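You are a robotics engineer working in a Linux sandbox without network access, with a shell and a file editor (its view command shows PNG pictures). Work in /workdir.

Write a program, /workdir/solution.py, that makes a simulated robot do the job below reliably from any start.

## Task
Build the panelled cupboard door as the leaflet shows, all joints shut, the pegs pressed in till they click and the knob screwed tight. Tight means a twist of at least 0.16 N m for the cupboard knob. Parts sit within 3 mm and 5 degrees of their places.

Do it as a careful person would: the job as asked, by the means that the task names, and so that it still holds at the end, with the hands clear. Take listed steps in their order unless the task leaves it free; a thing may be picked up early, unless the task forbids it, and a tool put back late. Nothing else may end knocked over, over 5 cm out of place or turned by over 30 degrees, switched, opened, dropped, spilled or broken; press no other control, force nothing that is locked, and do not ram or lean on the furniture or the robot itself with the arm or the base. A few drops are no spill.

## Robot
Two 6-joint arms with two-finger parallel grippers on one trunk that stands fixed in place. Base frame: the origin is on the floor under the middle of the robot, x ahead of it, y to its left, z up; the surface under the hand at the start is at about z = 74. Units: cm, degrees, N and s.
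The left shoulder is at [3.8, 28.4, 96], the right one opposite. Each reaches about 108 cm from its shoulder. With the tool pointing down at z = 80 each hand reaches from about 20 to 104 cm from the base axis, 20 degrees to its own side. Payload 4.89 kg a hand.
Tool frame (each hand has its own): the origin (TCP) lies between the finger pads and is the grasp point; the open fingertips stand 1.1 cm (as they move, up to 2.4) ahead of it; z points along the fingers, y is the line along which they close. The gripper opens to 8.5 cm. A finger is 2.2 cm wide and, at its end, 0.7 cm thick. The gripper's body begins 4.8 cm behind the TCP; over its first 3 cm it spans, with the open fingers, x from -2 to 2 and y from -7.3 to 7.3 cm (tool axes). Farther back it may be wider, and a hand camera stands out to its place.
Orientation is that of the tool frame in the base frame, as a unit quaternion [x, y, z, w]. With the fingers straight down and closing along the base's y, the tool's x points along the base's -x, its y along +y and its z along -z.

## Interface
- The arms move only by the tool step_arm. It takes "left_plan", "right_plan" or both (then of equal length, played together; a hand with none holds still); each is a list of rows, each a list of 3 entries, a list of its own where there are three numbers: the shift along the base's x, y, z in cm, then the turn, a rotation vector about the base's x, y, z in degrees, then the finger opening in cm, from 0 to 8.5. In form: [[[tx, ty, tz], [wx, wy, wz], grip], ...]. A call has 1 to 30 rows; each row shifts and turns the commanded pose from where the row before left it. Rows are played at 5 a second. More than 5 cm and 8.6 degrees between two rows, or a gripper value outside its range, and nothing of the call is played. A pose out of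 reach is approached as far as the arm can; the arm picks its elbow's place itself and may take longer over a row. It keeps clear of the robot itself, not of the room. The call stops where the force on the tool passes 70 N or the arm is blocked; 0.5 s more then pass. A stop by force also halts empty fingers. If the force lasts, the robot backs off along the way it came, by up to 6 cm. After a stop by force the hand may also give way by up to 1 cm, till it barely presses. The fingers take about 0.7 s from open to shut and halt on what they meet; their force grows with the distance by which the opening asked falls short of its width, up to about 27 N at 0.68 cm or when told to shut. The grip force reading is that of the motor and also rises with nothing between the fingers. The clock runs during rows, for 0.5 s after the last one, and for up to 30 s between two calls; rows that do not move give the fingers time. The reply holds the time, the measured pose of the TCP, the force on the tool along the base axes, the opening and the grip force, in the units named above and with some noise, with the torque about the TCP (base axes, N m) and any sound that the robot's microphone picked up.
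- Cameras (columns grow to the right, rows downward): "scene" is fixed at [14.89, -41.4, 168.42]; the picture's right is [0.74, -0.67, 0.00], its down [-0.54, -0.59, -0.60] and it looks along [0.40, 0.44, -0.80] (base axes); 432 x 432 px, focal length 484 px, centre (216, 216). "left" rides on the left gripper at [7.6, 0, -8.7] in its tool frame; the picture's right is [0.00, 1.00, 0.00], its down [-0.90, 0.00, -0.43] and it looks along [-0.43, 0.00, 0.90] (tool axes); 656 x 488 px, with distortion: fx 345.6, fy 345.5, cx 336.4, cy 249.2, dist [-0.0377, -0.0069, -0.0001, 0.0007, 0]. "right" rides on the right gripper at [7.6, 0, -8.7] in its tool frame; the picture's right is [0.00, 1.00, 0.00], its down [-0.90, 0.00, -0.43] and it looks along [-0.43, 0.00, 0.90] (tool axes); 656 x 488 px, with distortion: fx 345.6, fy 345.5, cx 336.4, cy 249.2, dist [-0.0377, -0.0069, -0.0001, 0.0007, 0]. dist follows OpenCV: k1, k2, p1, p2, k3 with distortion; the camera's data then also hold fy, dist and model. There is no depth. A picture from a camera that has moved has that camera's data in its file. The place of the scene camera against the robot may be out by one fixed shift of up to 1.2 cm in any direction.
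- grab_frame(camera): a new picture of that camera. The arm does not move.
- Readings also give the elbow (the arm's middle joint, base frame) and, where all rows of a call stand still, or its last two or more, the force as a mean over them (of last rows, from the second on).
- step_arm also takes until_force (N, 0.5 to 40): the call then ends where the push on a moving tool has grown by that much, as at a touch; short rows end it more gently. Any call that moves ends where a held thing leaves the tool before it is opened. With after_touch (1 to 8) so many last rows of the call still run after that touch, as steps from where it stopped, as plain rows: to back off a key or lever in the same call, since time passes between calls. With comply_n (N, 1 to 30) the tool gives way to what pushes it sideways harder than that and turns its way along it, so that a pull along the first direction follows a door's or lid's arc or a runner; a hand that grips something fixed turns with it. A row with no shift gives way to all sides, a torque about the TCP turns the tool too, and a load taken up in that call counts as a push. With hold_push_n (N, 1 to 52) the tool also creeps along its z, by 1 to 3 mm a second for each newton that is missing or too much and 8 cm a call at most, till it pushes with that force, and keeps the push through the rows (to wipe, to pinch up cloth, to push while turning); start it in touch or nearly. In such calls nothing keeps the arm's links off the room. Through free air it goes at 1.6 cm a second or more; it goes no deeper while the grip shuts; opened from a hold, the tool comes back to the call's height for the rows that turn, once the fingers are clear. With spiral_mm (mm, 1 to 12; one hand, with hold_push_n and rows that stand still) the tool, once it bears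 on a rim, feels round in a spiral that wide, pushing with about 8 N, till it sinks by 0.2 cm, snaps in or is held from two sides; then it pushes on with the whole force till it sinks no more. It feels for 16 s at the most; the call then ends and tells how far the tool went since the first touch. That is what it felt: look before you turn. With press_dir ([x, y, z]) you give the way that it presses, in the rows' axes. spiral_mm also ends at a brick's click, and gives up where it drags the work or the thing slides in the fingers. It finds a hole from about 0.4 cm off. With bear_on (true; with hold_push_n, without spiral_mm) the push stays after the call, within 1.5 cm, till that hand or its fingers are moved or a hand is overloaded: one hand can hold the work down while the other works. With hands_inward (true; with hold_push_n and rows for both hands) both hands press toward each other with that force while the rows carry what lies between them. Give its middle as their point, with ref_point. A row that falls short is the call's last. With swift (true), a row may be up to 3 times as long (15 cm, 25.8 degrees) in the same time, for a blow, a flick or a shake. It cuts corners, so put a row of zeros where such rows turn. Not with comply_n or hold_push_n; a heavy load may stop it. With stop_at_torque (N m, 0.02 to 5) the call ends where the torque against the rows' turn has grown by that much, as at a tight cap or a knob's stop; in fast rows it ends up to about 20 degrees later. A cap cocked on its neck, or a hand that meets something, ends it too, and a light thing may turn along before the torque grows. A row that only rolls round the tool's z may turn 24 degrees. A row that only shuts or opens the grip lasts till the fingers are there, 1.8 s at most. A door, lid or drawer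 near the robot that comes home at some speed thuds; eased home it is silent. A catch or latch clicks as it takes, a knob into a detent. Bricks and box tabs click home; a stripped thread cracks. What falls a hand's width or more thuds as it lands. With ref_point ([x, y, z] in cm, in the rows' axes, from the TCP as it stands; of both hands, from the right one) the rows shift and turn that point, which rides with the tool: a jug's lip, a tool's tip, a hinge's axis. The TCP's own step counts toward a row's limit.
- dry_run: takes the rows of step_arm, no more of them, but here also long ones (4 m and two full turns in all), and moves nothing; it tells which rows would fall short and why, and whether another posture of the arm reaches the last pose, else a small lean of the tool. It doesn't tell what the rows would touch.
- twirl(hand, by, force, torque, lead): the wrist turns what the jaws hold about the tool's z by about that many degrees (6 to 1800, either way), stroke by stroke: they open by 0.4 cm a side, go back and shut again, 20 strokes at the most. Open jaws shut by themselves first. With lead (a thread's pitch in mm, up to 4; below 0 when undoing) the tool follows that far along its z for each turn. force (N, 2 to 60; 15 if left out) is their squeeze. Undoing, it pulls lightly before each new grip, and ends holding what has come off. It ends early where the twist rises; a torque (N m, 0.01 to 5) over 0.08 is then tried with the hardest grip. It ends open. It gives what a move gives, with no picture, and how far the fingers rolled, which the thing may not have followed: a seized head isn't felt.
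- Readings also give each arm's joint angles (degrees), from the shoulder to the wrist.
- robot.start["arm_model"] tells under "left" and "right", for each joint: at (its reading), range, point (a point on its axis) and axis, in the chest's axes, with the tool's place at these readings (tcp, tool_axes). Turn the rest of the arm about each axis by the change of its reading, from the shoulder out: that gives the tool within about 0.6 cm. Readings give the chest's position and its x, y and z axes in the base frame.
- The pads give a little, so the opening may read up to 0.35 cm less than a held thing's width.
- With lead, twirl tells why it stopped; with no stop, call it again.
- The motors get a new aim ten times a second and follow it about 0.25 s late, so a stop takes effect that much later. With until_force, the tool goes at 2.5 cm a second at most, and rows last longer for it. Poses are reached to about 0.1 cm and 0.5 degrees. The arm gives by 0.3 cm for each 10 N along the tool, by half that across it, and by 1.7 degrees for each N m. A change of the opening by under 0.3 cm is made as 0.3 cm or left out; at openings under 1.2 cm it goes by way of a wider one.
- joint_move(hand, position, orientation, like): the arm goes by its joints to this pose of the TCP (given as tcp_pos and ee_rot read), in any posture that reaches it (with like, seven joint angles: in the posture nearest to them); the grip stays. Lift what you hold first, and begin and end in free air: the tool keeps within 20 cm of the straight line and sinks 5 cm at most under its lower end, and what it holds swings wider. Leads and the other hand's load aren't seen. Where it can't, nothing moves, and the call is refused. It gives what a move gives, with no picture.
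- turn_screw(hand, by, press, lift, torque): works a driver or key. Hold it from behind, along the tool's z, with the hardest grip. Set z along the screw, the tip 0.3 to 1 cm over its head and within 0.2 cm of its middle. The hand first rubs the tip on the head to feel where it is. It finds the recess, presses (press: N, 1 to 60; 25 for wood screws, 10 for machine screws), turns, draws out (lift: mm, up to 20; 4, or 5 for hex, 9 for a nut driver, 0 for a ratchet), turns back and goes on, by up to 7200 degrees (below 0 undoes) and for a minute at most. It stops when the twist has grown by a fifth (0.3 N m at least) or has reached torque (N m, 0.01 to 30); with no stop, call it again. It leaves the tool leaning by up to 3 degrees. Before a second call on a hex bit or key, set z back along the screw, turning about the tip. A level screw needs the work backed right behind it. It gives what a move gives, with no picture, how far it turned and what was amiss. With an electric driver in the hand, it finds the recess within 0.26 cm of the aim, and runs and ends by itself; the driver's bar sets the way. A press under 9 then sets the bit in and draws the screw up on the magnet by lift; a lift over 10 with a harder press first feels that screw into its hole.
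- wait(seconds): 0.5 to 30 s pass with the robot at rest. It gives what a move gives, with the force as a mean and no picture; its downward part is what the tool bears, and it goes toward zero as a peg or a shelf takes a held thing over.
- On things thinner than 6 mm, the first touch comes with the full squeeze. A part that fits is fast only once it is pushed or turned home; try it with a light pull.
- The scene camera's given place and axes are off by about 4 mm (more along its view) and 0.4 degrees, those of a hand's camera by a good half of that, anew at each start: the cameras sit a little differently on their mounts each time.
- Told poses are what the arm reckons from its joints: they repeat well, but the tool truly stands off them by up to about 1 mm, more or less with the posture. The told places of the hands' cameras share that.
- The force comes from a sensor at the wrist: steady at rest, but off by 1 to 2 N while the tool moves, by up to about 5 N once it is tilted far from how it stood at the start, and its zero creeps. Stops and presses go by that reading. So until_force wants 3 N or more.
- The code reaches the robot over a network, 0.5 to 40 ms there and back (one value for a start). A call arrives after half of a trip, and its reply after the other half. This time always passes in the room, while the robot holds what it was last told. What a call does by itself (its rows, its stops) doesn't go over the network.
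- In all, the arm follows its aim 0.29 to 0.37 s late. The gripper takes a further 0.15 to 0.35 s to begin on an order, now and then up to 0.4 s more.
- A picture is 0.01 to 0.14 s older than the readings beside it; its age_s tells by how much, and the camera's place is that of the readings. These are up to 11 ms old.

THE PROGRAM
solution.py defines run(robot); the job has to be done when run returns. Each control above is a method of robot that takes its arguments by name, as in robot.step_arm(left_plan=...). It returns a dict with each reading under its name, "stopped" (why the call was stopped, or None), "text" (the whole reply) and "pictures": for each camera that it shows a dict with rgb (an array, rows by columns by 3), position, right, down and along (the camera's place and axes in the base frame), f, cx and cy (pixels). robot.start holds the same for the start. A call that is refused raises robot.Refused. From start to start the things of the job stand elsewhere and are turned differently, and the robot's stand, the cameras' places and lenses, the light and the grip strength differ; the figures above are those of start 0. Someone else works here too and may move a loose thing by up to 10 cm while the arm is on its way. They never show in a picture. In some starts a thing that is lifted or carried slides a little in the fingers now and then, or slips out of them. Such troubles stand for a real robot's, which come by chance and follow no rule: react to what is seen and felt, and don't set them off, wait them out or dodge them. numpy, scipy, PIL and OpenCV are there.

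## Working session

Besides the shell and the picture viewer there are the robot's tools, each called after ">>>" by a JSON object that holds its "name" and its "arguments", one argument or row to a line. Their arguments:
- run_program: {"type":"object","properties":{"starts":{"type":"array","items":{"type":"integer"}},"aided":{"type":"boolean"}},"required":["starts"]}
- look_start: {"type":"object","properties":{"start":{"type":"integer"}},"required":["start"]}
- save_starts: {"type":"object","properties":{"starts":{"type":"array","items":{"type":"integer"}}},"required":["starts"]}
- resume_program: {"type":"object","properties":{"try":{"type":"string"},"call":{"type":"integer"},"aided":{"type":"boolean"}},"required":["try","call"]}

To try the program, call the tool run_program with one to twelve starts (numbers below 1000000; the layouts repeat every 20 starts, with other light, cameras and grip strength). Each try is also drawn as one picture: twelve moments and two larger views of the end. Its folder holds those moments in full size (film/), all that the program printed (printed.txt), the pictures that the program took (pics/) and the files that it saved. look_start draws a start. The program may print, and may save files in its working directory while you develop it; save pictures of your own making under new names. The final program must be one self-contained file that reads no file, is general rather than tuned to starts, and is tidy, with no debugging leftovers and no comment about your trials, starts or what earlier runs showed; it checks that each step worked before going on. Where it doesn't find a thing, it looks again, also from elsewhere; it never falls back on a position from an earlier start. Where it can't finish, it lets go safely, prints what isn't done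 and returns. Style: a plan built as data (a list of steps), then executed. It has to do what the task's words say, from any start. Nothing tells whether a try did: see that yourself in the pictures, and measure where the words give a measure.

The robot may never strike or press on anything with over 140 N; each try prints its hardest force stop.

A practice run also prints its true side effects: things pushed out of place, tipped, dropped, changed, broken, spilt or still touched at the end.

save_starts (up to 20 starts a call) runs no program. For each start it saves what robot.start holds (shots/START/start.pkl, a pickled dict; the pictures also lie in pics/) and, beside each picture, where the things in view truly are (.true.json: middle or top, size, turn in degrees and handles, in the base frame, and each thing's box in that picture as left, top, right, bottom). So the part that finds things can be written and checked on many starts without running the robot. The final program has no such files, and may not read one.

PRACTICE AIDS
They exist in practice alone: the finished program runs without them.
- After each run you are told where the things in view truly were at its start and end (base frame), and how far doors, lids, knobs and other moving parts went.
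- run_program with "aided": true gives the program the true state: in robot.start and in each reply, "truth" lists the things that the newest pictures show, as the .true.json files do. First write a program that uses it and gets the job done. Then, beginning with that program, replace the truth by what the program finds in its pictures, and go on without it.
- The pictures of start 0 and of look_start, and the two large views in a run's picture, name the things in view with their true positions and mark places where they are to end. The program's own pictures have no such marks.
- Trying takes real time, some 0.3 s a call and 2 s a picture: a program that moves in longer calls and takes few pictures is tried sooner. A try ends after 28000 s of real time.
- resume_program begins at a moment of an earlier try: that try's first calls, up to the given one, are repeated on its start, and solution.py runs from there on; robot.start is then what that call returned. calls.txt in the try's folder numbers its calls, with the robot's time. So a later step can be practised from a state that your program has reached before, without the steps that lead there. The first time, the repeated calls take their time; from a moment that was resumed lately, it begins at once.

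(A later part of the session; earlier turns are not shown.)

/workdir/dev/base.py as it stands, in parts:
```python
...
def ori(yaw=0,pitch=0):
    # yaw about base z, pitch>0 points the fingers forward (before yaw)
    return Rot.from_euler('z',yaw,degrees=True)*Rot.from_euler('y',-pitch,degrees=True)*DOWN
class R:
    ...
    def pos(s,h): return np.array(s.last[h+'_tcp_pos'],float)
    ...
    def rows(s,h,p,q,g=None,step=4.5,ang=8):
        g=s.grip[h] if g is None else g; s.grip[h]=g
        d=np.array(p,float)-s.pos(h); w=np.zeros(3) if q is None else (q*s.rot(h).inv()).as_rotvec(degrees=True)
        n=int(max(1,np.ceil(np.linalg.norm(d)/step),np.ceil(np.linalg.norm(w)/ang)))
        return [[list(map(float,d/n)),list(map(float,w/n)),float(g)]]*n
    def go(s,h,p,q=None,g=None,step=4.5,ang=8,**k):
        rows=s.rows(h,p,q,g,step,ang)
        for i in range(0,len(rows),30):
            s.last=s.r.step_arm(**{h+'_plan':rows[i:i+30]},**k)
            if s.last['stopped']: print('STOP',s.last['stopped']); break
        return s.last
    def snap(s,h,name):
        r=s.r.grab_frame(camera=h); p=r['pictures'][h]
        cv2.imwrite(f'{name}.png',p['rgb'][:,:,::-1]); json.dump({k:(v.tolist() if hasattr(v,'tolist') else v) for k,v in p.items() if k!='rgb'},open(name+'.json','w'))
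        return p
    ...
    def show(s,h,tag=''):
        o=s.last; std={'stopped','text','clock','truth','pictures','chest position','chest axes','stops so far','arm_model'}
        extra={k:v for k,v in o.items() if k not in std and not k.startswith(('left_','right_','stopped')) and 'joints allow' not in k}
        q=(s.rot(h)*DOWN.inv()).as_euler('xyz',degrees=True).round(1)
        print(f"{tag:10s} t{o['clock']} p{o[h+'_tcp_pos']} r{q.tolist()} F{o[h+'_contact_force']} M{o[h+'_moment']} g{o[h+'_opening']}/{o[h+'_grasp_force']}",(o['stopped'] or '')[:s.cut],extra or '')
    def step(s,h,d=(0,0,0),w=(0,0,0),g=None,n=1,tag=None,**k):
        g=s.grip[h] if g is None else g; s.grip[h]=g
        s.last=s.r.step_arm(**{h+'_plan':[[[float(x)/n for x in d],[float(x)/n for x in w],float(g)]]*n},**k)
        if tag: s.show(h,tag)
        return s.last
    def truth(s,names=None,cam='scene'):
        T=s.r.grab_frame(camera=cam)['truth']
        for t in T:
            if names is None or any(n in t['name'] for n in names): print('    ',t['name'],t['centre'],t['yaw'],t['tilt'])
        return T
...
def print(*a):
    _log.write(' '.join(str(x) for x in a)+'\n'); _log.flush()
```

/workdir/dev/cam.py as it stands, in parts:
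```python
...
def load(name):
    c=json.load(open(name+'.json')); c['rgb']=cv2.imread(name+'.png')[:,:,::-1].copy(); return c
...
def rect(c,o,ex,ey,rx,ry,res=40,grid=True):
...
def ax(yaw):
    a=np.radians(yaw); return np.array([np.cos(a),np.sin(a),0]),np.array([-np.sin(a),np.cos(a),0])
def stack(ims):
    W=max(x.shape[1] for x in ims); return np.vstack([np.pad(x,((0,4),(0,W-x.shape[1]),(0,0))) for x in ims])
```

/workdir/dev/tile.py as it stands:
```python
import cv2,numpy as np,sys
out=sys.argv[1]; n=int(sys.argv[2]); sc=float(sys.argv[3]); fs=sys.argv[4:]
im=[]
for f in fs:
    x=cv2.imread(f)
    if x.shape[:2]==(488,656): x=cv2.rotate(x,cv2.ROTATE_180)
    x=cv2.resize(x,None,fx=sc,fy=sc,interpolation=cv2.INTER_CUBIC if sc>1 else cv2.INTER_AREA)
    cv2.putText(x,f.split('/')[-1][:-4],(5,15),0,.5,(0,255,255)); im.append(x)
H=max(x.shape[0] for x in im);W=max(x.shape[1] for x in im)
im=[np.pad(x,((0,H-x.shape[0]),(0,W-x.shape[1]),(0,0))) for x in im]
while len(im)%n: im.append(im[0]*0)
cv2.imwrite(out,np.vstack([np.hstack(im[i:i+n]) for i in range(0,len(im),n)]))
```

>>> {"name": "resume_program", "arguments": {
  "try": "runs/009_start0",
  "call": 156,
  "aided": true
}}

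```text
start 0: the program ran to its end; ended at 298 s after 62 calls; force stops 0; side effects: door knob is still touched; picture: runs/011_start0/film.png
truly, at the start (base frame, cm): hinge stile middle [66.2, 3.6, 75.3], turned -44.0 degrees; knob stile middle [77.8, -35.7, 75.9], turned 172.0 degrees; end rail middle [53.2, 44.4, 75.3], turned -160.0 degrees; dark middle rail middle [68.7, 46.4, 75.3], turned 14.0 degrees; end rail middle [60.1, 26.5, 75.3], turned 104.0 degrees; raised panel middle [82.0, 42.6, 75.3], turned -178.0 degrees; raised panel middle [57.3, -20.9, 75.3], turned -111.0 degrees; joint peg middle [71.5, -14.1, 76.9], turned -99.0 degrees; joint peg middle [70.9, -17.6, 76.9], turned -99.0 degrees; joint peg middle [70.3, -21.2, 76.9], turned -99.0 degrees; joint peg middle [75.1, -14.7, 76.9], turned -99.0 degrees; joint peg middle [74.5, -18.2, 76.9], turned -99.0 degrees; joint peg middle [73.9, -21.8, 76.9], turned -99.0 degrees; cupboard knob middle [91.9, -24.3, 75.6], turned -133.0 degrees; joint peg block middle [72.7, -17.9, 75.0], turned -99.0 degrees; door leaflet middle [93.7, 2.4, 87.3], turned -93.0 degrees
truly, at the end (base frame, cm): hinge stile middle [79.5, 7.0, 75.3], turned -90.0 degrees; knob stile middle [63.1, 7.0, 75.9], turned 90.0 degrees; end rail middle [71.3, -5.5, 75.3], turned -90.0 degrees; dark middle rail middle [71.3, 7.0, 75.3], turned 90.0 degrees; end rail middle [71.3, 19.5, 75.3], turned 90.0 degrees; raised panel middle [71.4, 13.3, 75.3], turned -90.0 degrees; raised panel middle [71.4, 0.7, 75.3], turned -90.0 degrees; joint peg middle [63.8, 7.0, 76.5], turned -103.0 degrees; joint peg middle [63.8, -5.5, 76.5], turned -99.0 degrees; joint peg middle [70.3, -21.2, 76.9], turned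 -99.0 degrees; joint peg middle [75.1, -14.7, 76.9], turned -99.0 degrees; joint peg middle [74.5, -18.2, 76.9], turned -99.0 degrees; joint peg middle [73.9, -21.8, 76.9], turned -99.0 degrees; cupboard knob middle [63.2, 0.7, 79.4], turned 137.0 degrees; joint peg block middle [72.7, -17.9, 75.0], turned -99.0 degrees; door leaflet middle [93.7, 2.4, 87.3], turned -93.0 degrees
```

```bash
cd /workdir; d=$(ls -d runs/*_start0 | tail -1); cat $d/log.txt | grep -v "76.9\] -99" | sed 's/stopped in row.*tool got/STOP/' | cut -c1-320; tail -2 $d/calls.txt; python3 dev/tile.py view/b.png 3 1 $d/{knob_hover,knob_held,knob_high,knob_over,knob_on}.png
```

```text
in         t232.1 p[63.8, 7.17, 80.07] r[0.1, -0.0, 0.2] F[0.8, 0.0, 1.2] M[-0.02, 0.13, 0.01] g0.88/27.1 STOP 
touch      t238.5 p[63.78, 7.14, 81.08] r[0.2, -0.0, 0.2] F[0.7, 0.2, 1.9] M[-0.03, 0.13, 0.02] g0.0/16.8 STOP 
press      t239.3 p[63.8, 7.15, 81.06] r[0.2, -0.0, 0.2] F[0.5, -0.1, 5.2] M[-0.05, 0.15, 0.02] g0.0/17.0  
press      t240.2 p[63.83, 7.14, 81.05] r[0.2, -0.1, 0.2] F[0.3, -0.8, 9.2] M[-0.03, 0.17, 0.02] g0.0/17.0  
press      t241.1 p[63.83, 7.14, 81.04] r[0.3, -0.2, 0.2] F[0.0, 0.3, 12.7] M[-0.06, 0.17, 0.02] g0.0/17.3  
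press      t241.9 p[63.84, 7.14, 81.02] r[0.3, -0.2, 0.2] F[-0.7, -0.3, 16.6] M[-0.07, 0.17, 0.02] g0.0/16.8  
press      t242.8 p[63.86, 7.15, 81.01] r[0.3, -0.2, 0.2] F[-1.7, -0.6, 18.8] M[-0.08, 0.19, 0.03] g0.0/17.5  
press      t243.7 p[63.83, 7.17, 80.91] r[0.3, -0.2, 0.2] F[-3.6, -2.0, 21.3] M[-0.07, 0.21, 0.02] g0.0/16.9  {'heard': 'snap'}
press      t244.6 p[63.83, 7.17, 80.91] r[0.3, -0.3, 0.2] F[-3.7, -2.4, 24.8] M[-0.07, 0.22, 0.02] g0.0/17.1  
press      t245.4 p[63.83, 7.17, 80.9] r[0.3, -0.3, 0.2] F[-4.7, -3.1, 29.1] M[-0.08, 0.24, 0.02] g0.0/17.0  
press      t246.3 p[63.83, 7.17, 80.9] r[0.3, -0.3, 0.2] F[-5.7, -3.8, 33.0] M[-0.13, 0.29, 0.02] g0.0/16.5  
press      t247.2 p[63.83, 7.18, 80.89] r[0.3, -0.3, 0.2] F[-6.8, -4.3, 36.9] M[-0.16, 0.31, 0.03] g0.0/16.8  
press      t248.1 p[63.83, 7.18, 80.89] r[0.3, -0.3, 0.2] F[-7.6, -5.0, 40.9] M[-0.19, 0.37, 0.01] g0.0/16.4  
press      t248.9 p[63.84, 7.18, 80.89] r[0.3, -0.3, 0.2] F[-9.0, -5.9, 45.1] M[-0.18, 0.35, 0.03] g0.0/17.1  
     joint peg [63.8, 7.1, 76.5] -103.0 0
     joint peg block [72.7, -17.9, 75.0] -99.0 0
in         t263.8 p[63.84, -5.47, 79.83] r[-0.3, -0.1, 0.1] F[1.0, 0.4, 1.5] M[-0.04, 0.16, 0.01] g0.88/26.8 STOP 
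press      t271.3 p[63.91, -5.45, 80.98] r[-0.1, -0.3, 0.2] F[-1.1, -0.4, 3.8] M[-0.05, 0.14, 0.0] g0.0/17.3 STOP {'heard': 'snap'}
90.1, 128.7, 90.3, 20.9]
right_elbow: [30.31, -31.9, 129.4]
right joints allow a turn about the tool's z of: [150.0, -190.0]
chest position: [-0.01, -0.02, 96.0]
chest axes: [[1.0, 0.0, 0.0], [0.0, 1.0, 0.0], [0.0, 0.0, 1.0]]
heard: snap
STOP
     joint peg [63.8, 7.0, 76.5] -103.0 0
     joint peg [63.8, -5.5, 76.5] -99.0 0
     joint peg block [72.7, -17.9, 75.0] -99.0 0
above      t281.1 p[91.91, -24.25, 86.02] r[-0.0, 0.3, 89.8] F[0.1, 0.3, 0.5] M[-0.06, 0.05, 0.02] g4.64/0.1  
knob       t288.1 p[91.98, -24.28, 77.92] r[0.0, 0.2, 90.0] F[0.7, 0.3, 0.8] M[-0.05, 0.12, 0.01] g3.0/27.0  
lift       t289.4 p[91.99, -26.26, 84.98] r[0.0, 0.2, 90.0] F[0.4, 0.0, 0.4] M[-0.01, 0.1, -0.01] g3.0/27.0  
touch      t298.2 p[63.07, 0.73, 81.72] r[-0.1, 0.1, 0.2] F[0.7, 0.3, 1.3] M[-0.03, 0.07, 0.02] g3.0/27.1 STOP 
     knob stile [63.1, 7.0, 75.9] 90.0 0
     cupboard knob [63.2, 0.7, 79.4] 137.0 0
217 298.2 s grab_frame
218 298.2 s grab_frame
```

View /workdir/view/b.png

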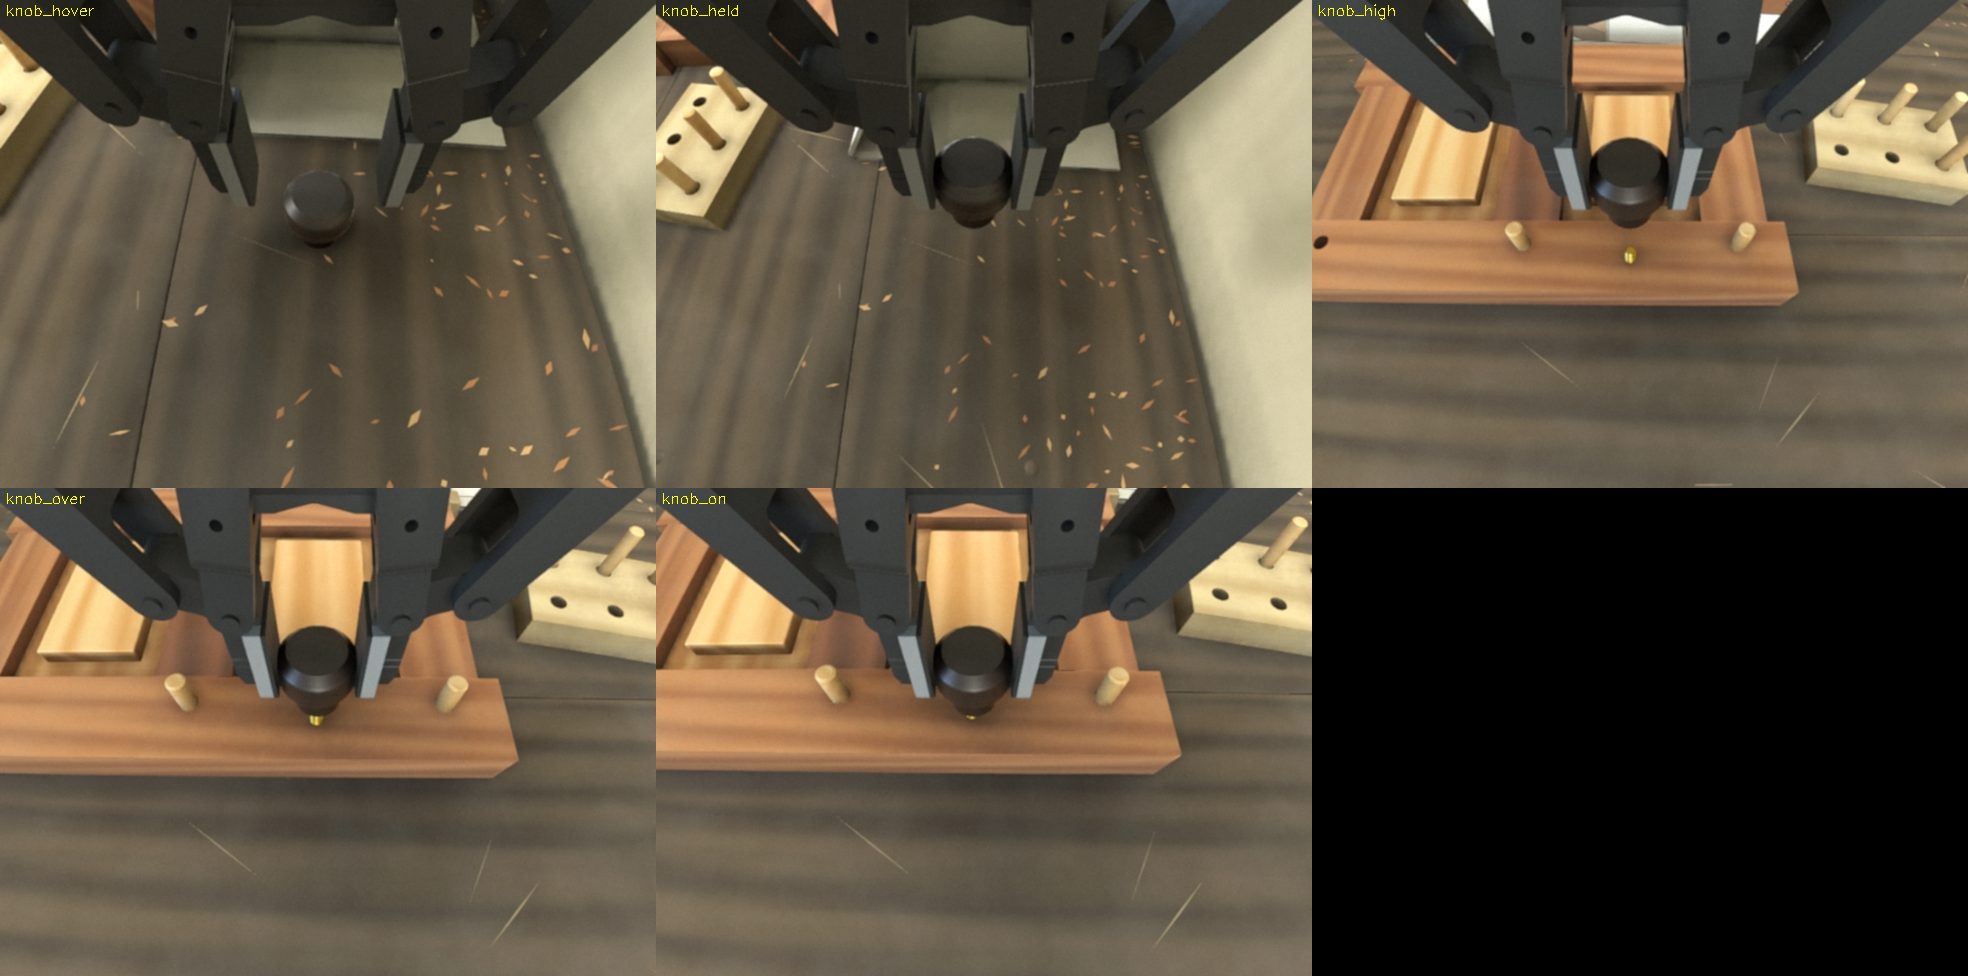

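```bash
cd /workdir; cat dev/base.py > solution.py; cat >> solution.py <<'E'
def run(robot):
    r=R(robot); h='right'; Y=7.02; r.cut=400; r.grip[h]=0
    r.step(h,[0,0,-.2],tag='press'); r.truth(['knob'],h)
    for i in range(3):
        r.step(h,w=[0,0,-48],n=6,hold_push_n=5,tag='turn'); r.truth(['cupboard'],h)
    for i in range(8):
        r.last=robot.twirl(hand=h,by=360,force=20,torque=0.25,lead=1.5); r.show(h,'twirl'); print(r.last['text'].split('chest axes')[1][60:]); r.truth(['knob'],h)
        if r.last['stopped']: break
    r.snap(h,'knob_tight')
E
```

```text
(no output)
```

>>> {"name": "resume_program", "arguments": {
  "try": "runs/011_start0",
  "call": 218,
  "aided": true
}}

```text
start 0: the program ran to its end; ended at 336 s after 11 calls; force stops 0; side effects: door knob is still touched; picture: runs/012_start0/film.png
truly, at the start (base frame, cm): hinge stile middle [66.2, 3.6, 75.3], turned -44.0 degrees; knob stile middle [77.8, -35.7, 75.9], turned 172.0 degrees; end rail middle [53.2, 44.4, 75.3], turned -160.0 degrees; dark middle rail middle [68.7, 46.4, 75.3], turned 14.0 degrees; end rail middle [60.1, 26.5, 75.3], turned 104.0 degrees; raised panel middle [82.0, 42.6, 75.3], turned -178.0 degrees; raised panel middle [57.3, -20.9, 75.3], turned -111.0 degrees; joint peg middle [71.5, -14.1, 76.9], turned -99.0 degrees; joint peg middle [70.9, -17.6, 76.9], turned -99.0 degrees; joint peg middle [70.3, -21.2, 76.9], turned -99.0 degrees; joint peg middle [75.1, -14.7, 76.9], turned -99.0 degrees; joint peg middle [74.5, -18.2, 76.9], turned -99.0 degrees; joint peg middle [73.9, -21.8, 76.9], turned -99.0 degrees; cupboard knob middle [91.9, -24.3, 75.6], turned -133.0 degrees; joint peg block middle [72.7, -17.9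, 75.0], turned -99.0 degrees; door leaflet middle [93.7, 2.4, 87.3], turned -93.0 degrees
truly, at the end (base frame, cm): hinge stile middle [79.5, 7.0, 75.3], turned -90.0 degrees; knob stile middle [63.1, 7.2, 75.9], turned 90.0 degrees; end rail middle [71.3, -5.4, 75.3], turned -90.0 degrees; dark middle rail middle [71.3, 7.1, 75.3], turned 90.0 degrees; end rail middle [71.3, 19.6, 75.3], turned 90.0 degrees; raised panel middle [71.3, 13.4, 75.3], turned -91.0 degrees; raised panel middle [71.3, 0.9, 75.3], turned -91.0 degrees; joint peg middle [63.8, 7.2, 76.5], turned -99.0 degrees; joint peg middle [63.8, -5.3, 76.5], turned -99.0 degrees; joint peg middle [70.3, -21.2, 76.9], turned -99.0 degrees; joint peg middle [75.1, -14.7, 76.9], turned -99.0 degrees; joint peg middle [74.5, -18.2, 76.9], turned -99.0 degrees; joint peg middle [73.9, -21.8, 76.9], turned -99.0 degrees; cupboard knob middle [62.2, 1.0, 78.9], turned 168.0 degrees; joint peg block middle [72.7, -17.9, 75.0], turned -99.0 degrees; door leaflet middle [93.7, 2.4, 87.3], turned -93.0 degrees
```

```bash
cd /workdir; d=$(ls -d runs/*_start0 | tail -1); cat $d/log.txt | cut -c1-520; tail -2 $d/calls.txt
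```

```text
press      t299.5 p[63.05, 0.75, 81.76] r[-0.2, 0.2, 0.1] F[-0.1, 0.0, 5.5] M[-0.09, 0.17, 0.02] g3.0/27.2  
     knob stile [63.1, 7.0, 75.9] 90.0 0
     cupboard knob [63.1, 0.7, 79.4] 137.0 0
turn       t301.4 p[63.07, 0.78, 81.77] r[0.0, -0.1, -47.8] F[-0.5, -0.8, 5.3] M[-0.02, 0.16, 0.02] g3.0/26.3  
     cupboard knob [63.2, 0.7, 79.4] 89.0 0
turn       t303.5 p[63.07, 0.75, 81.77] r[0.2, 0.3, -95.9] F[0.1, -0.3, 3.3] M[-0.04, 0.11, 0.02] g3.0/26.7  
     cupboard knob [63.1, 0.6, 79.4] 41.0 0
turn       t305.4 p[63.05, 0.72, 81.76] r[0.3, 0.0, -143.9] F[-0.7, -1.4, 5.7] M[-0.02, 0.18, 0.02] g3.0/27.3  
     cupboard knob [63.0, 0.6, 79.4] -7.0 0
twirl      t335.6 p[62.54, 1.07, 83.12] r[0.1, 0.1, 56.2] F[0.2, 0.0, 1.1] M[-0.03, 0.05, 0.02] g0.0/16.3 the grip shut on nothing {'fingers rolled': 160.0, 'strokes': 2}
s rolled: 160.0
strokes: 2
stopped: the grip shut on nothing
     knob stile [63.1, 7.2, 75.9] 90.0 0
     cupboard knob [62.2, 1.0, 78.9] 168.0 26
228 335.6 s grab_frame
229 335.6 s grab_frame
```

```bash
cd /workdir; cat > dev/m3.py <<'E'
import sys; sys.path.insert(0,'dev')
from cam import *
Z=np.array([0,0,1.]); ims=[]
def row(name,c,yaw):
    ex,ey=ax(yaw); o=np.array([*c,76.7]); L=load(name)
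    return np.hstack([rect(L,o+dz*Z,ex,ey,(-8.5,1.2),(-2.8,2.8),65) for dz in (0,1.1)])
ims=[row('runs/011_start0/knob_high',(63.1,7.02),90),row('runs/004_start0/kstile_top',(77.8,-35.7),172),row('runs/004_start0/kstile_B',(77.8,-35.7),172),row('runs/004_start0/knob',(77.8,-35.7),172)]
cv2.imwrite('view/a.png',stack(ims))
a=[cv2.resize(cv2.rotate(cv2.imread(f),cv2.ROTATE_180)[y:y+130,x:x+130],None,fx=4,fy=4,interpolation=cv2.INTER_CUBIC) for f,x,y in [('runs/011_start0/knob_high.png',253,140),('runs/011_start0/knob_over.png',253,130),('runs/004_start0/pegs_side.png',220,180)]]
cv2.imwrite('view/b.png',np.hstack([np.clip(255*(x/255.)**.6,0,255).astype(np.uint8) for x in a]))
E
python3 dev/m3.py
```

```text
(no output)
```

View /workdir/view/a.png

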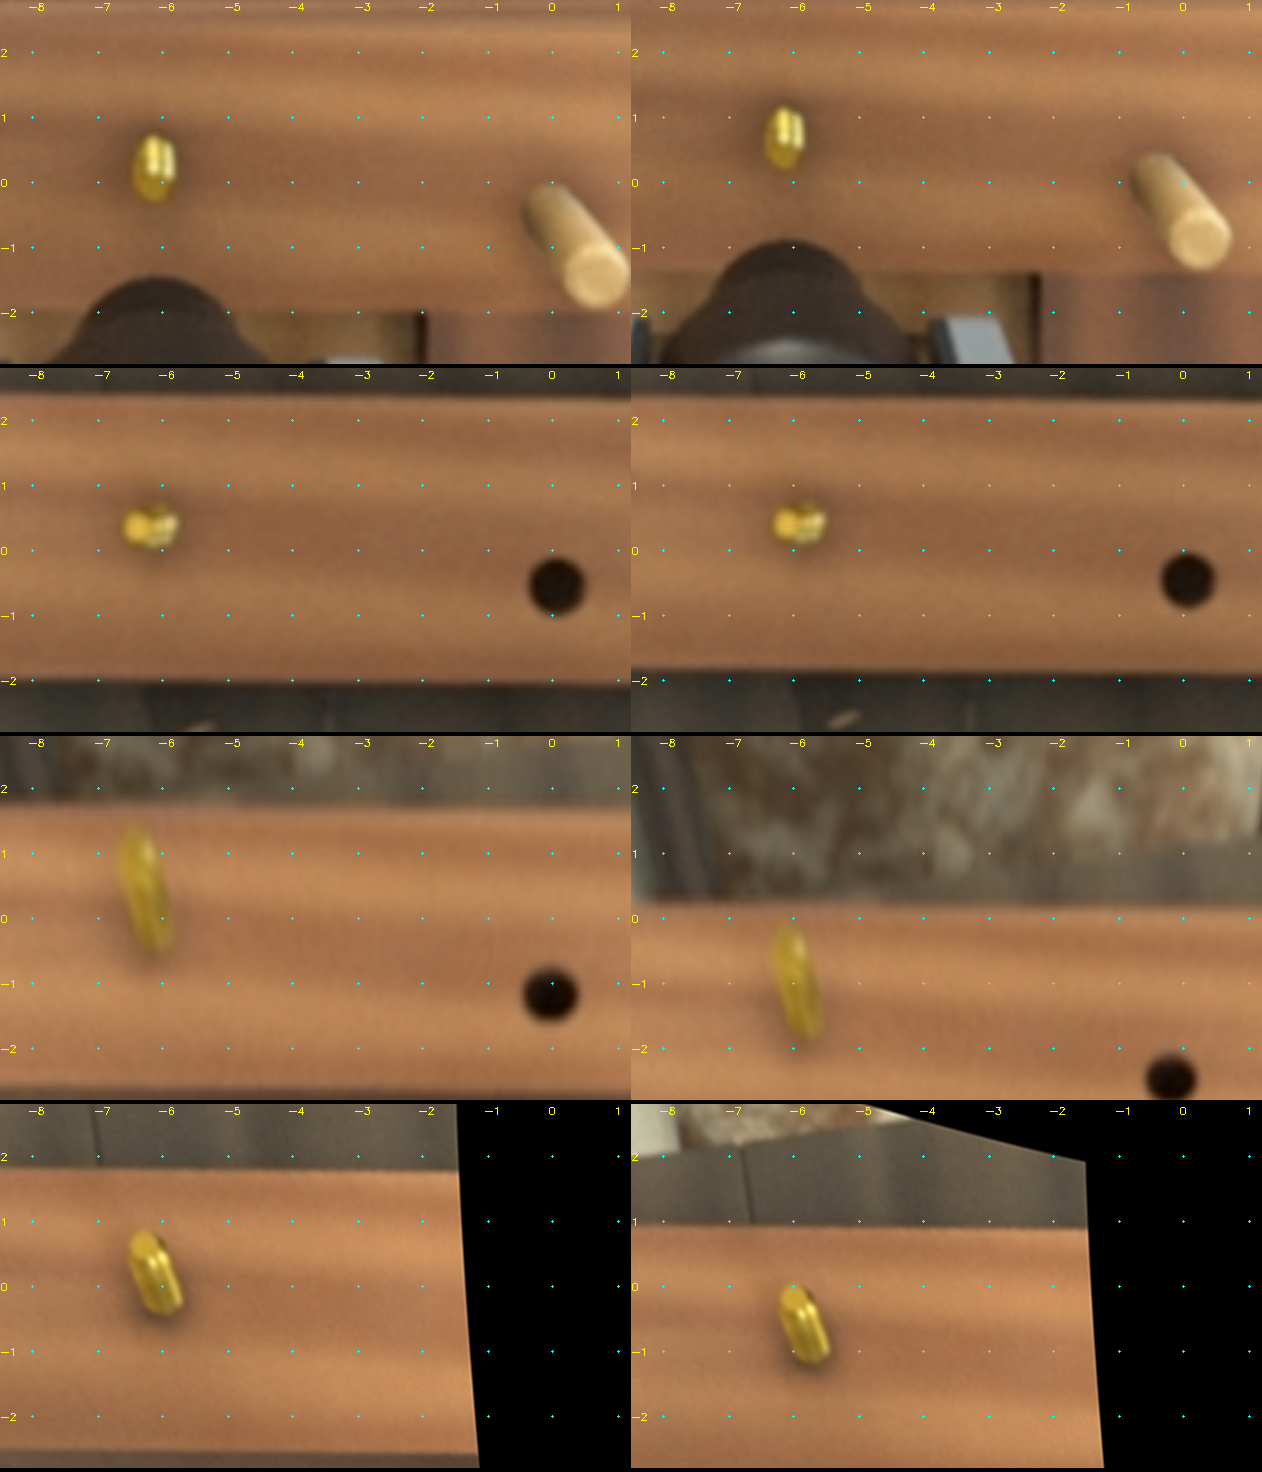

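View /workdir/view/b.png

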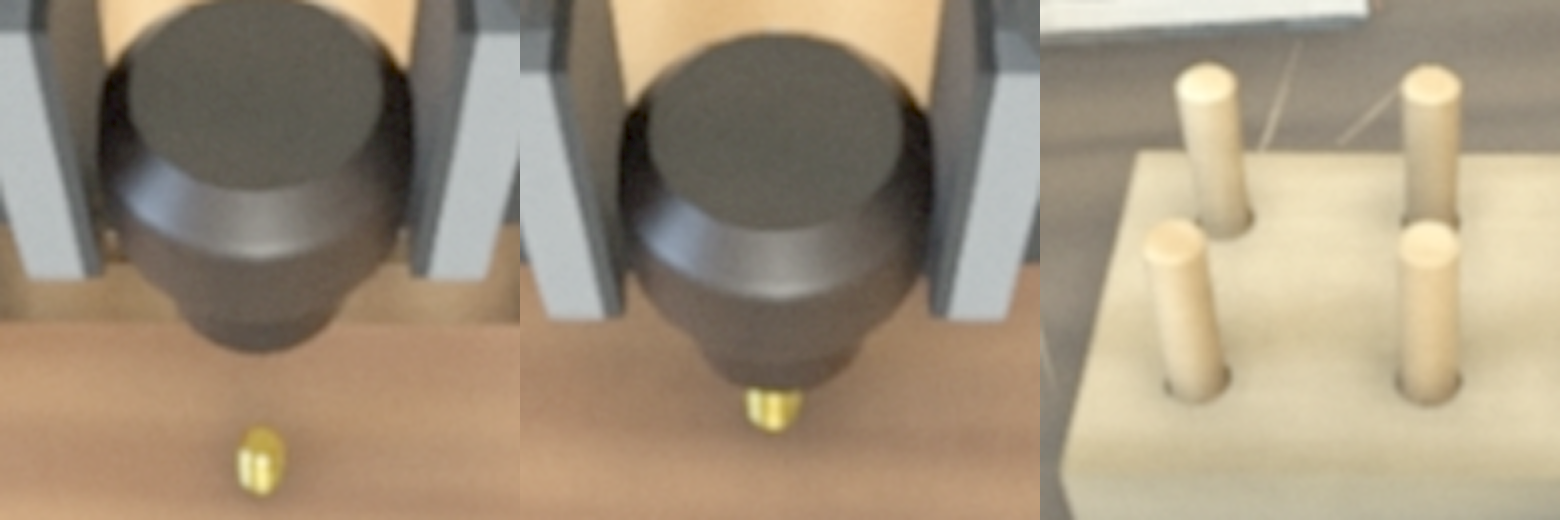

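```bash
cd /workdir; cat dev/base.py > solution.py; cat >> solution.py <<'E'
def run(robot):
    r=R(robot); h='right'; Y=7.02; r.cut=30; r.grip[h]=0
    def fine(p,q):
        r.go(h,p,q); r.go(h,p,q)
    for dx,dy in [(0,.3),(0,.2),(0,.1),(0,0)]:
        r.step(h,[0,0,1]); fine([62.83+dx,.83+dy,82.2],ori(0)); r.show(h,'over'); r.step(h,[0,0,-1.5],n=10,until_force=5,tag='touch'); r.truth(['knob'],h)
    r.cut=400
    r.step(h,[0,0,-.2],tag='press'); r.truth(['knob'],h)
    for i in range(3):
        r.step(h,w=[0,0,-48],n=6,hold_push_n=5,tag='turn'); r.truth(['cupboard'],h)
    for i in range(8):
        r.last=robot.twirl(hand=h,by=360,force=20,torque=0.25,lead=1.5); r.show(h,'twirl'); r.truth(['knob'],h)
        if r.last['stopped']: break
    r.snap(h,'knob_tight')
E
```

```text
(no output)
```

>>> {"name": "resume_program", "arguments": {
  "try": "runs/011_start0",
  "call": 218,
  "aided": true
}}

```text
start 0: the program ran to its end; ended at 510 s after 41 calls; force stops 0; side effects: none; picture: runs/013_start0/film.png
truly, at the start (base frame, cm): hinge stile middle [66.2, 3.6, 75.3], turned -44.0 degrees; knob stile middle [77.8, -35.7, 75.9], turned 172.0 degrees; end rail middle [53.2, 44.4, 75.3], turned -160.0 degrees; dark middle rail middle [68.7, 46.4, 75.3], turned 14.0 degrees; end rail middle [60.1, 26.5, 75.3], turned 104.0 degrees; raised panel middle [82.0, 42.6, 75.3], turned -178.0 degrees; raised panel middle [57.3, -20.9, 75.3], turned -111.0 degrees; joint peg middle [71.5, -14.1, 76.9], turned -99.0 degrees; joint peg middle [70.9, -17.6, 76.9], turned -99.0 degrees; joint peg middle [70.3, -21.2, 76.9], turned -99.0 degrees; joint peg middle [75.1, -14.7, 76.9], turned -99.0 degrees; joint peg middle [74.5, -18.2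, 76.9], turned -99.0 degrees; joint peg middle [73.9, -21.8, 76.9], turned -99.0 degrees; cupboard knob middle [91.9, -24.3, 75.6], turned -133.0 degrees; joint peg block middle [72.7, -17.9, 75.0], turned -99.0 degrees; door leaflet middle [93.7, 2.4, 87.3], turned -93.0 degrees
truly, at the end (base frame, cm): hinge stile middle [79.5, 7.1, 75.3], turned -90.0 degrees; knob stile middle [62.6, 7.0, 75.9], turned 92.0 degrees; end rail middle [71.3, -5.4, 75.3], turned -90.0 degrees; dark middle rail middle [70.8, 7.1, 75.3], turned 90.0 degrees; end rail middle [71.3, 19.6, 75.3], turned 90.0 degrees; raised panel middle [71.4, 13.3, 75.3], turned -90.0 degrees; raised panel middle [71.4, 0.7, 75.3], turned -90.0 degrees; joint peg middle [63.3, 7.1, 76.5], turned -97.0 degrees; joint peg middle [63.8, -5.4, 76.5], turned -97.0 degrees; joint peg middle [70.3, -21.2, 76.9], turned -99.0 degrees; joint peg middle [75.1, -14.7, 76.9], turned -99.0 degrees; joint peg middle [74.5, -18.2, 76.9], turned -99.0 degrees; joint peg middle [73.9, -21.8, 76.9], turned -99.0 degrees; cupboard knob middle [62.6, 0.8, 78.3], turned 141.0 degrees; joint peg block middle [72.7, -17.9, 75.0], turned -99.0 degrees; door leaflet middle [93.7, 2.4, 87.3], turned -93.0 degrees
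```

```bash
cd /workdir; d=$(ls -d runs/*_start0 | tail -1); cat $d/log.txt | cut -c1-520; tail -2 $d/calls.txt
```

```text
over       t301.3 p[62.86, 1.04, 82.22] r[-0.1, 0.1, 0.1] F[0.6, 0.2, 0.8] M[-0.04, 0.12, 0.01] g3.0/26.4  
touch      t303.0 p[62.81, 1.14, 81.73] r[-0.2, 0.1, 0.1] F[0.0, -0.1, 1.8] M[-0.04, 0.06, 0.0] g3.0/26.5 stopped in row 6 (right hand): 
     knob stile [63.1, 7.0, 75.9] 90.0 0
     cupboard knob [62.9, 1.1, 79.4] 137.0 0
over       t305.7 p[62.85, 1.04, 82.2] r[0.1, -0.0, 0.1] F[0.8, 0.4, 0.5] M[-0.07, 0.14, 0.0] g3.0/26.2  
touch      t307.6 p[62.86, 1.05, 81.74] r[0.1, -0.1, 0.1] F[0.9, 0.4, 0.9] M[-0.05, 0.13, 0.01] g3.0/26.6 stopped in row 7 (right hand): 
     knob stile [63.1, 7.0, 75.9] 90.0 0
     cupboard knob [63.0, 1.0, 79.4] 137.0 0
over       t310.2 p[62.85, 0.91, 82.24] r[0.1, -0.0, 0.1] F[0.9, 0.6, 0.4] M[-0.09, 0.16, 0.01] g3.0/26.5  
touch      t311.8 p[62.8, 0.97, 81.73] r[0.1, -0.1, 0.1] F[0.6, 0.4, 1.1] M[-0.07, 0.11, 0.01] g3.0/27.3 stopped in row 5 (right hand): 
     knob stile [63.1, 7.0, 75.9] 90.0 0
     cupboard knob [62.9, 0.9, 79.4] 137.0 0
over       t314.5 p[62.85, 0.81, 82.17] r[0.2, -0.2, 0.2] F[0.5, 0.1, 0.6] M[-0.02, 0.09, 0.01] g3.0/26.6  
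touch      t316.9 p[62.84, 0.83, 81.28] r[0.2, -0.3, 0.2] F[0.6, 0.1, 2.0] M[-0.02, 0.07, 0.0] g3.0/26.4 stopped in row 9 (right hand): 
     knob stile [63.1, 7.0, 75.9] 90.0 0
     cupboard knob [62.9, 0.8, 78.9] 138.0 0
press      t317.8 p[62.83, 0.83, 81.27] r[0.2, -0.3, 0.2] F[-0.8, -0.4, 5.6] M[-0.05, 0.05, 0.01] g3.0/27.2  
     knob stile [63.1, 7.0, 75.9] 90.0 0
     cupboard knob [62.9, 0.8, 78.9] 138.0 0
turn       t319.7 p[62.82, 0.89, 81.23] r[0.2, -0.5, -47.6] F[0.0, 0.9, 3.8] M[-0.07, 0.08, 0.04] g3.0/26.5  
     cupboard knob [62.9, 0.8, 78.9] 90.0 0
turn       t321.6 p[62.84, 0.88, 81.22] r[0.2, -0.3, -96.2] F[1.7, 1.9, 3.2] M[0.01, 0.12, 0.04] g3.0/26.5  
     cupboard knob [62.9, 0.8, 78.9] 41.0 0
turn       t323.5 p[62.88, 0.86, 81.24] r[0.1, -0.3, -144.0] F[-0.2, -0.2, 6.2] M[-0.03, 0.1, 0.03] g3.0/27.0  
     cupboard knob [62.9, 0.8, 78.9] -7.0 0
twirl      t361.5 p[62.88, 0.91, 81.08] r[0.0, 0.5, 35.7] F[0.4, 0.1, 0.9] M[-0.02, 0.08, 0.02] g4.48/0.2  {'fingers rolled': 360.0, 'strokes': 4}
     knob stile [63.1, 7.1, 75.9] 90.0 0
     cupboard knob [62.9, 0.8, 78.8] -7.0 0
twirl      t391.6 p[62.91, 0.94, 81.02] r[-0.2, 0.8, 35.5] F[0.7, 0.3, 0.7] M[-0.07, 0.12, 0.01] g4.48/0.2  {'fingers rolled': 360.0, 'strokes': 4}
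     knob stile [63.1, 7.1, 75.9] 90.0 0
     cupboard knob [62.8, 0.8, 78.7] -7.0 0
twirl      t421.1 p[62.87, 0.95, 80.95] r[-0.7, 1.2, 35.6] F[0.6, 0.0, 0.9] M[-0.01, 0.11, 0.01] g4.48/0.1  {'fingers rolled': 360.0, 'strokes': 4}
     knob stile [63.1, 7.1, 75.9] 90.0 0
     cupboard knob [62.8, 0.8, 78.6] -7.0 0
twirl      t451.4 p[62.87, 1.02, 80.92] r[-1.5, 1.1, 35.6] F[0.6, 0.0, 0.2] M[-0.02, 0.11, 0.0] g4.48/0.0  {'fingers rolled': 360.0, 'strokes': 4}
     knob stile [63.1, 7.1, 75.9] 90.0 0
     cupboard knob [62.9, 0.9, 78.5] -7.0 0
twirl      t481.8 p[62.88, 1.03, 80.88] r[-2.6, 1.1, 35.4] F[0.2, 0.2, 0.7] M[-0.05, 0.08, 0.01] g4.48/0.0  {'fingers rolled': 360.0, 'strokes': 4}
     knob stile [63.1, 7.1, 75.9] 90.0 0
     cupboard knob [62.9, 0.9, 78.4] -7.0 0
twirl      t509.5 p[62.69, 1.06, 80.85] r[-1.9, 1.5, 56.6] F[0.8, 0.4, 0.5] M[-0.07, 0.14, 0.01] g4.48/0.1 the twist at the wrist rose to the torque asked for {'fingers rolled': 212.0, 'strokes': 4}
     knob stile [62.6, 7.0, 75.9] 92.0 0
     cupboard knob [62.6, 0.8, 78.3] 141.0 0
258 509.5 s grab_frame
259 509.6 s grab_frame
```

```bash
cd /workdir
cat dev/base.py > solution.py; cat >> solution.py <<'E'
def heading(h,p,q):
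    s=1 if h=='left' else -1; z=q.apply([0,0,1]); rel=np.array(p)-24.2*z-[6,42*s,96]; rho=np.hypot(*rel[:2])
    psi=np.arctan2(rel[1],rel[0])+s*np.arcsin(13.4/rho); f=np.array([np.cos(psi),np.sin(psi),0]); a=np.cross(z,[-f[1],f[0],0]); a/=np.linalg.norm(a); w=rel-10*a
    return np.degrees(psi),np.hypot(w@f,w[2])
def run(robot):
    r=R(robot); T={}
    def both(pl,pr,ql,qr):
        a=r.rows('left',pl,ql); b=r.rows('right',pr,qr); n=max(len(a),len(b))
        f=lambda a:[[list(np.array(a[0][0])*len(a)/n),list(np.array(a[0][1])*len(a)/n),8.5]]*n
        r.last=robot.step_arm(left_plan=f(a),right_plan=f(b))
        print(r.last['stopped'],r.last['left_tcp_pos'],r.last['right_tcp_pos'])
    i=0
    for x,z,pt,yl,yr in [(56,114,-10,46,-8),(56,114,-10,14,-38),(74,112,0,14,-38),(74,112,0,46,-8)]:
        both([x,yl,z],[x,yr,z],ori(0,pt),ori(0,pt))
        r.snap('left',f'sv{i}_left'); r.snap('right',f'sv{i}_right'); i+=1
        for t in r.last['truth']: T[(t['name'],tuple(t['centre']))]=t
    T=list(T.values()); json.dump(T,open('truth.json','w'))
    both([50,52,104],[50,-52,104],ori(),ori())
    for h,s in (('left',1),('right',-1)):
        yaw=[0]
        def to(p,y,g=None):
            if abs(y-yaw[0])>150: r.go(h,(r.pos(h)+p)/2,ori((y+yaw[0])/2),g)
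            r.go(h,p,ori(y),g); yaw[0]=y
        t=min((t for t in T if 'rail' in t['name'] or 'stile' in t['name'] or 'panel' in t['name']),key=lambda t:np.hypot(t['centre'][0]-62,t['centre'][1]-s*32))
        c=t['centre']; psi=heading(h,[c[0],c[1],90],ori())[0]; print(t['name'],c,psi)
        for k,(z,y) in enumerate([(92,45),(92,135),(83,135),(83,45),(83,-45),(83,-135),(92,-135),(92,-45)]):
            to(np.array([c[0],c[1],z]),psi+y); r.snap(h,f'cal{k}_{h}')
        to(np.array([c[0],c[1],92]),0)
        for t in T:
            c=t['centre']
            if (h=='right' and t['name'] in('cupboard knob','joint peg block') and c[0]<80) or (h=='left' and t['name']=='hinge stile'):
                p=np.array([c[0]-5,c[1],88.])
                if heading(h,p,ori())[1]<80: to(p,0); r.snap(h,t['name'].split()[-1]+'_'+h)
        to(np.array([50,52*s,104]),0)
E
```

```text
(no output)
```

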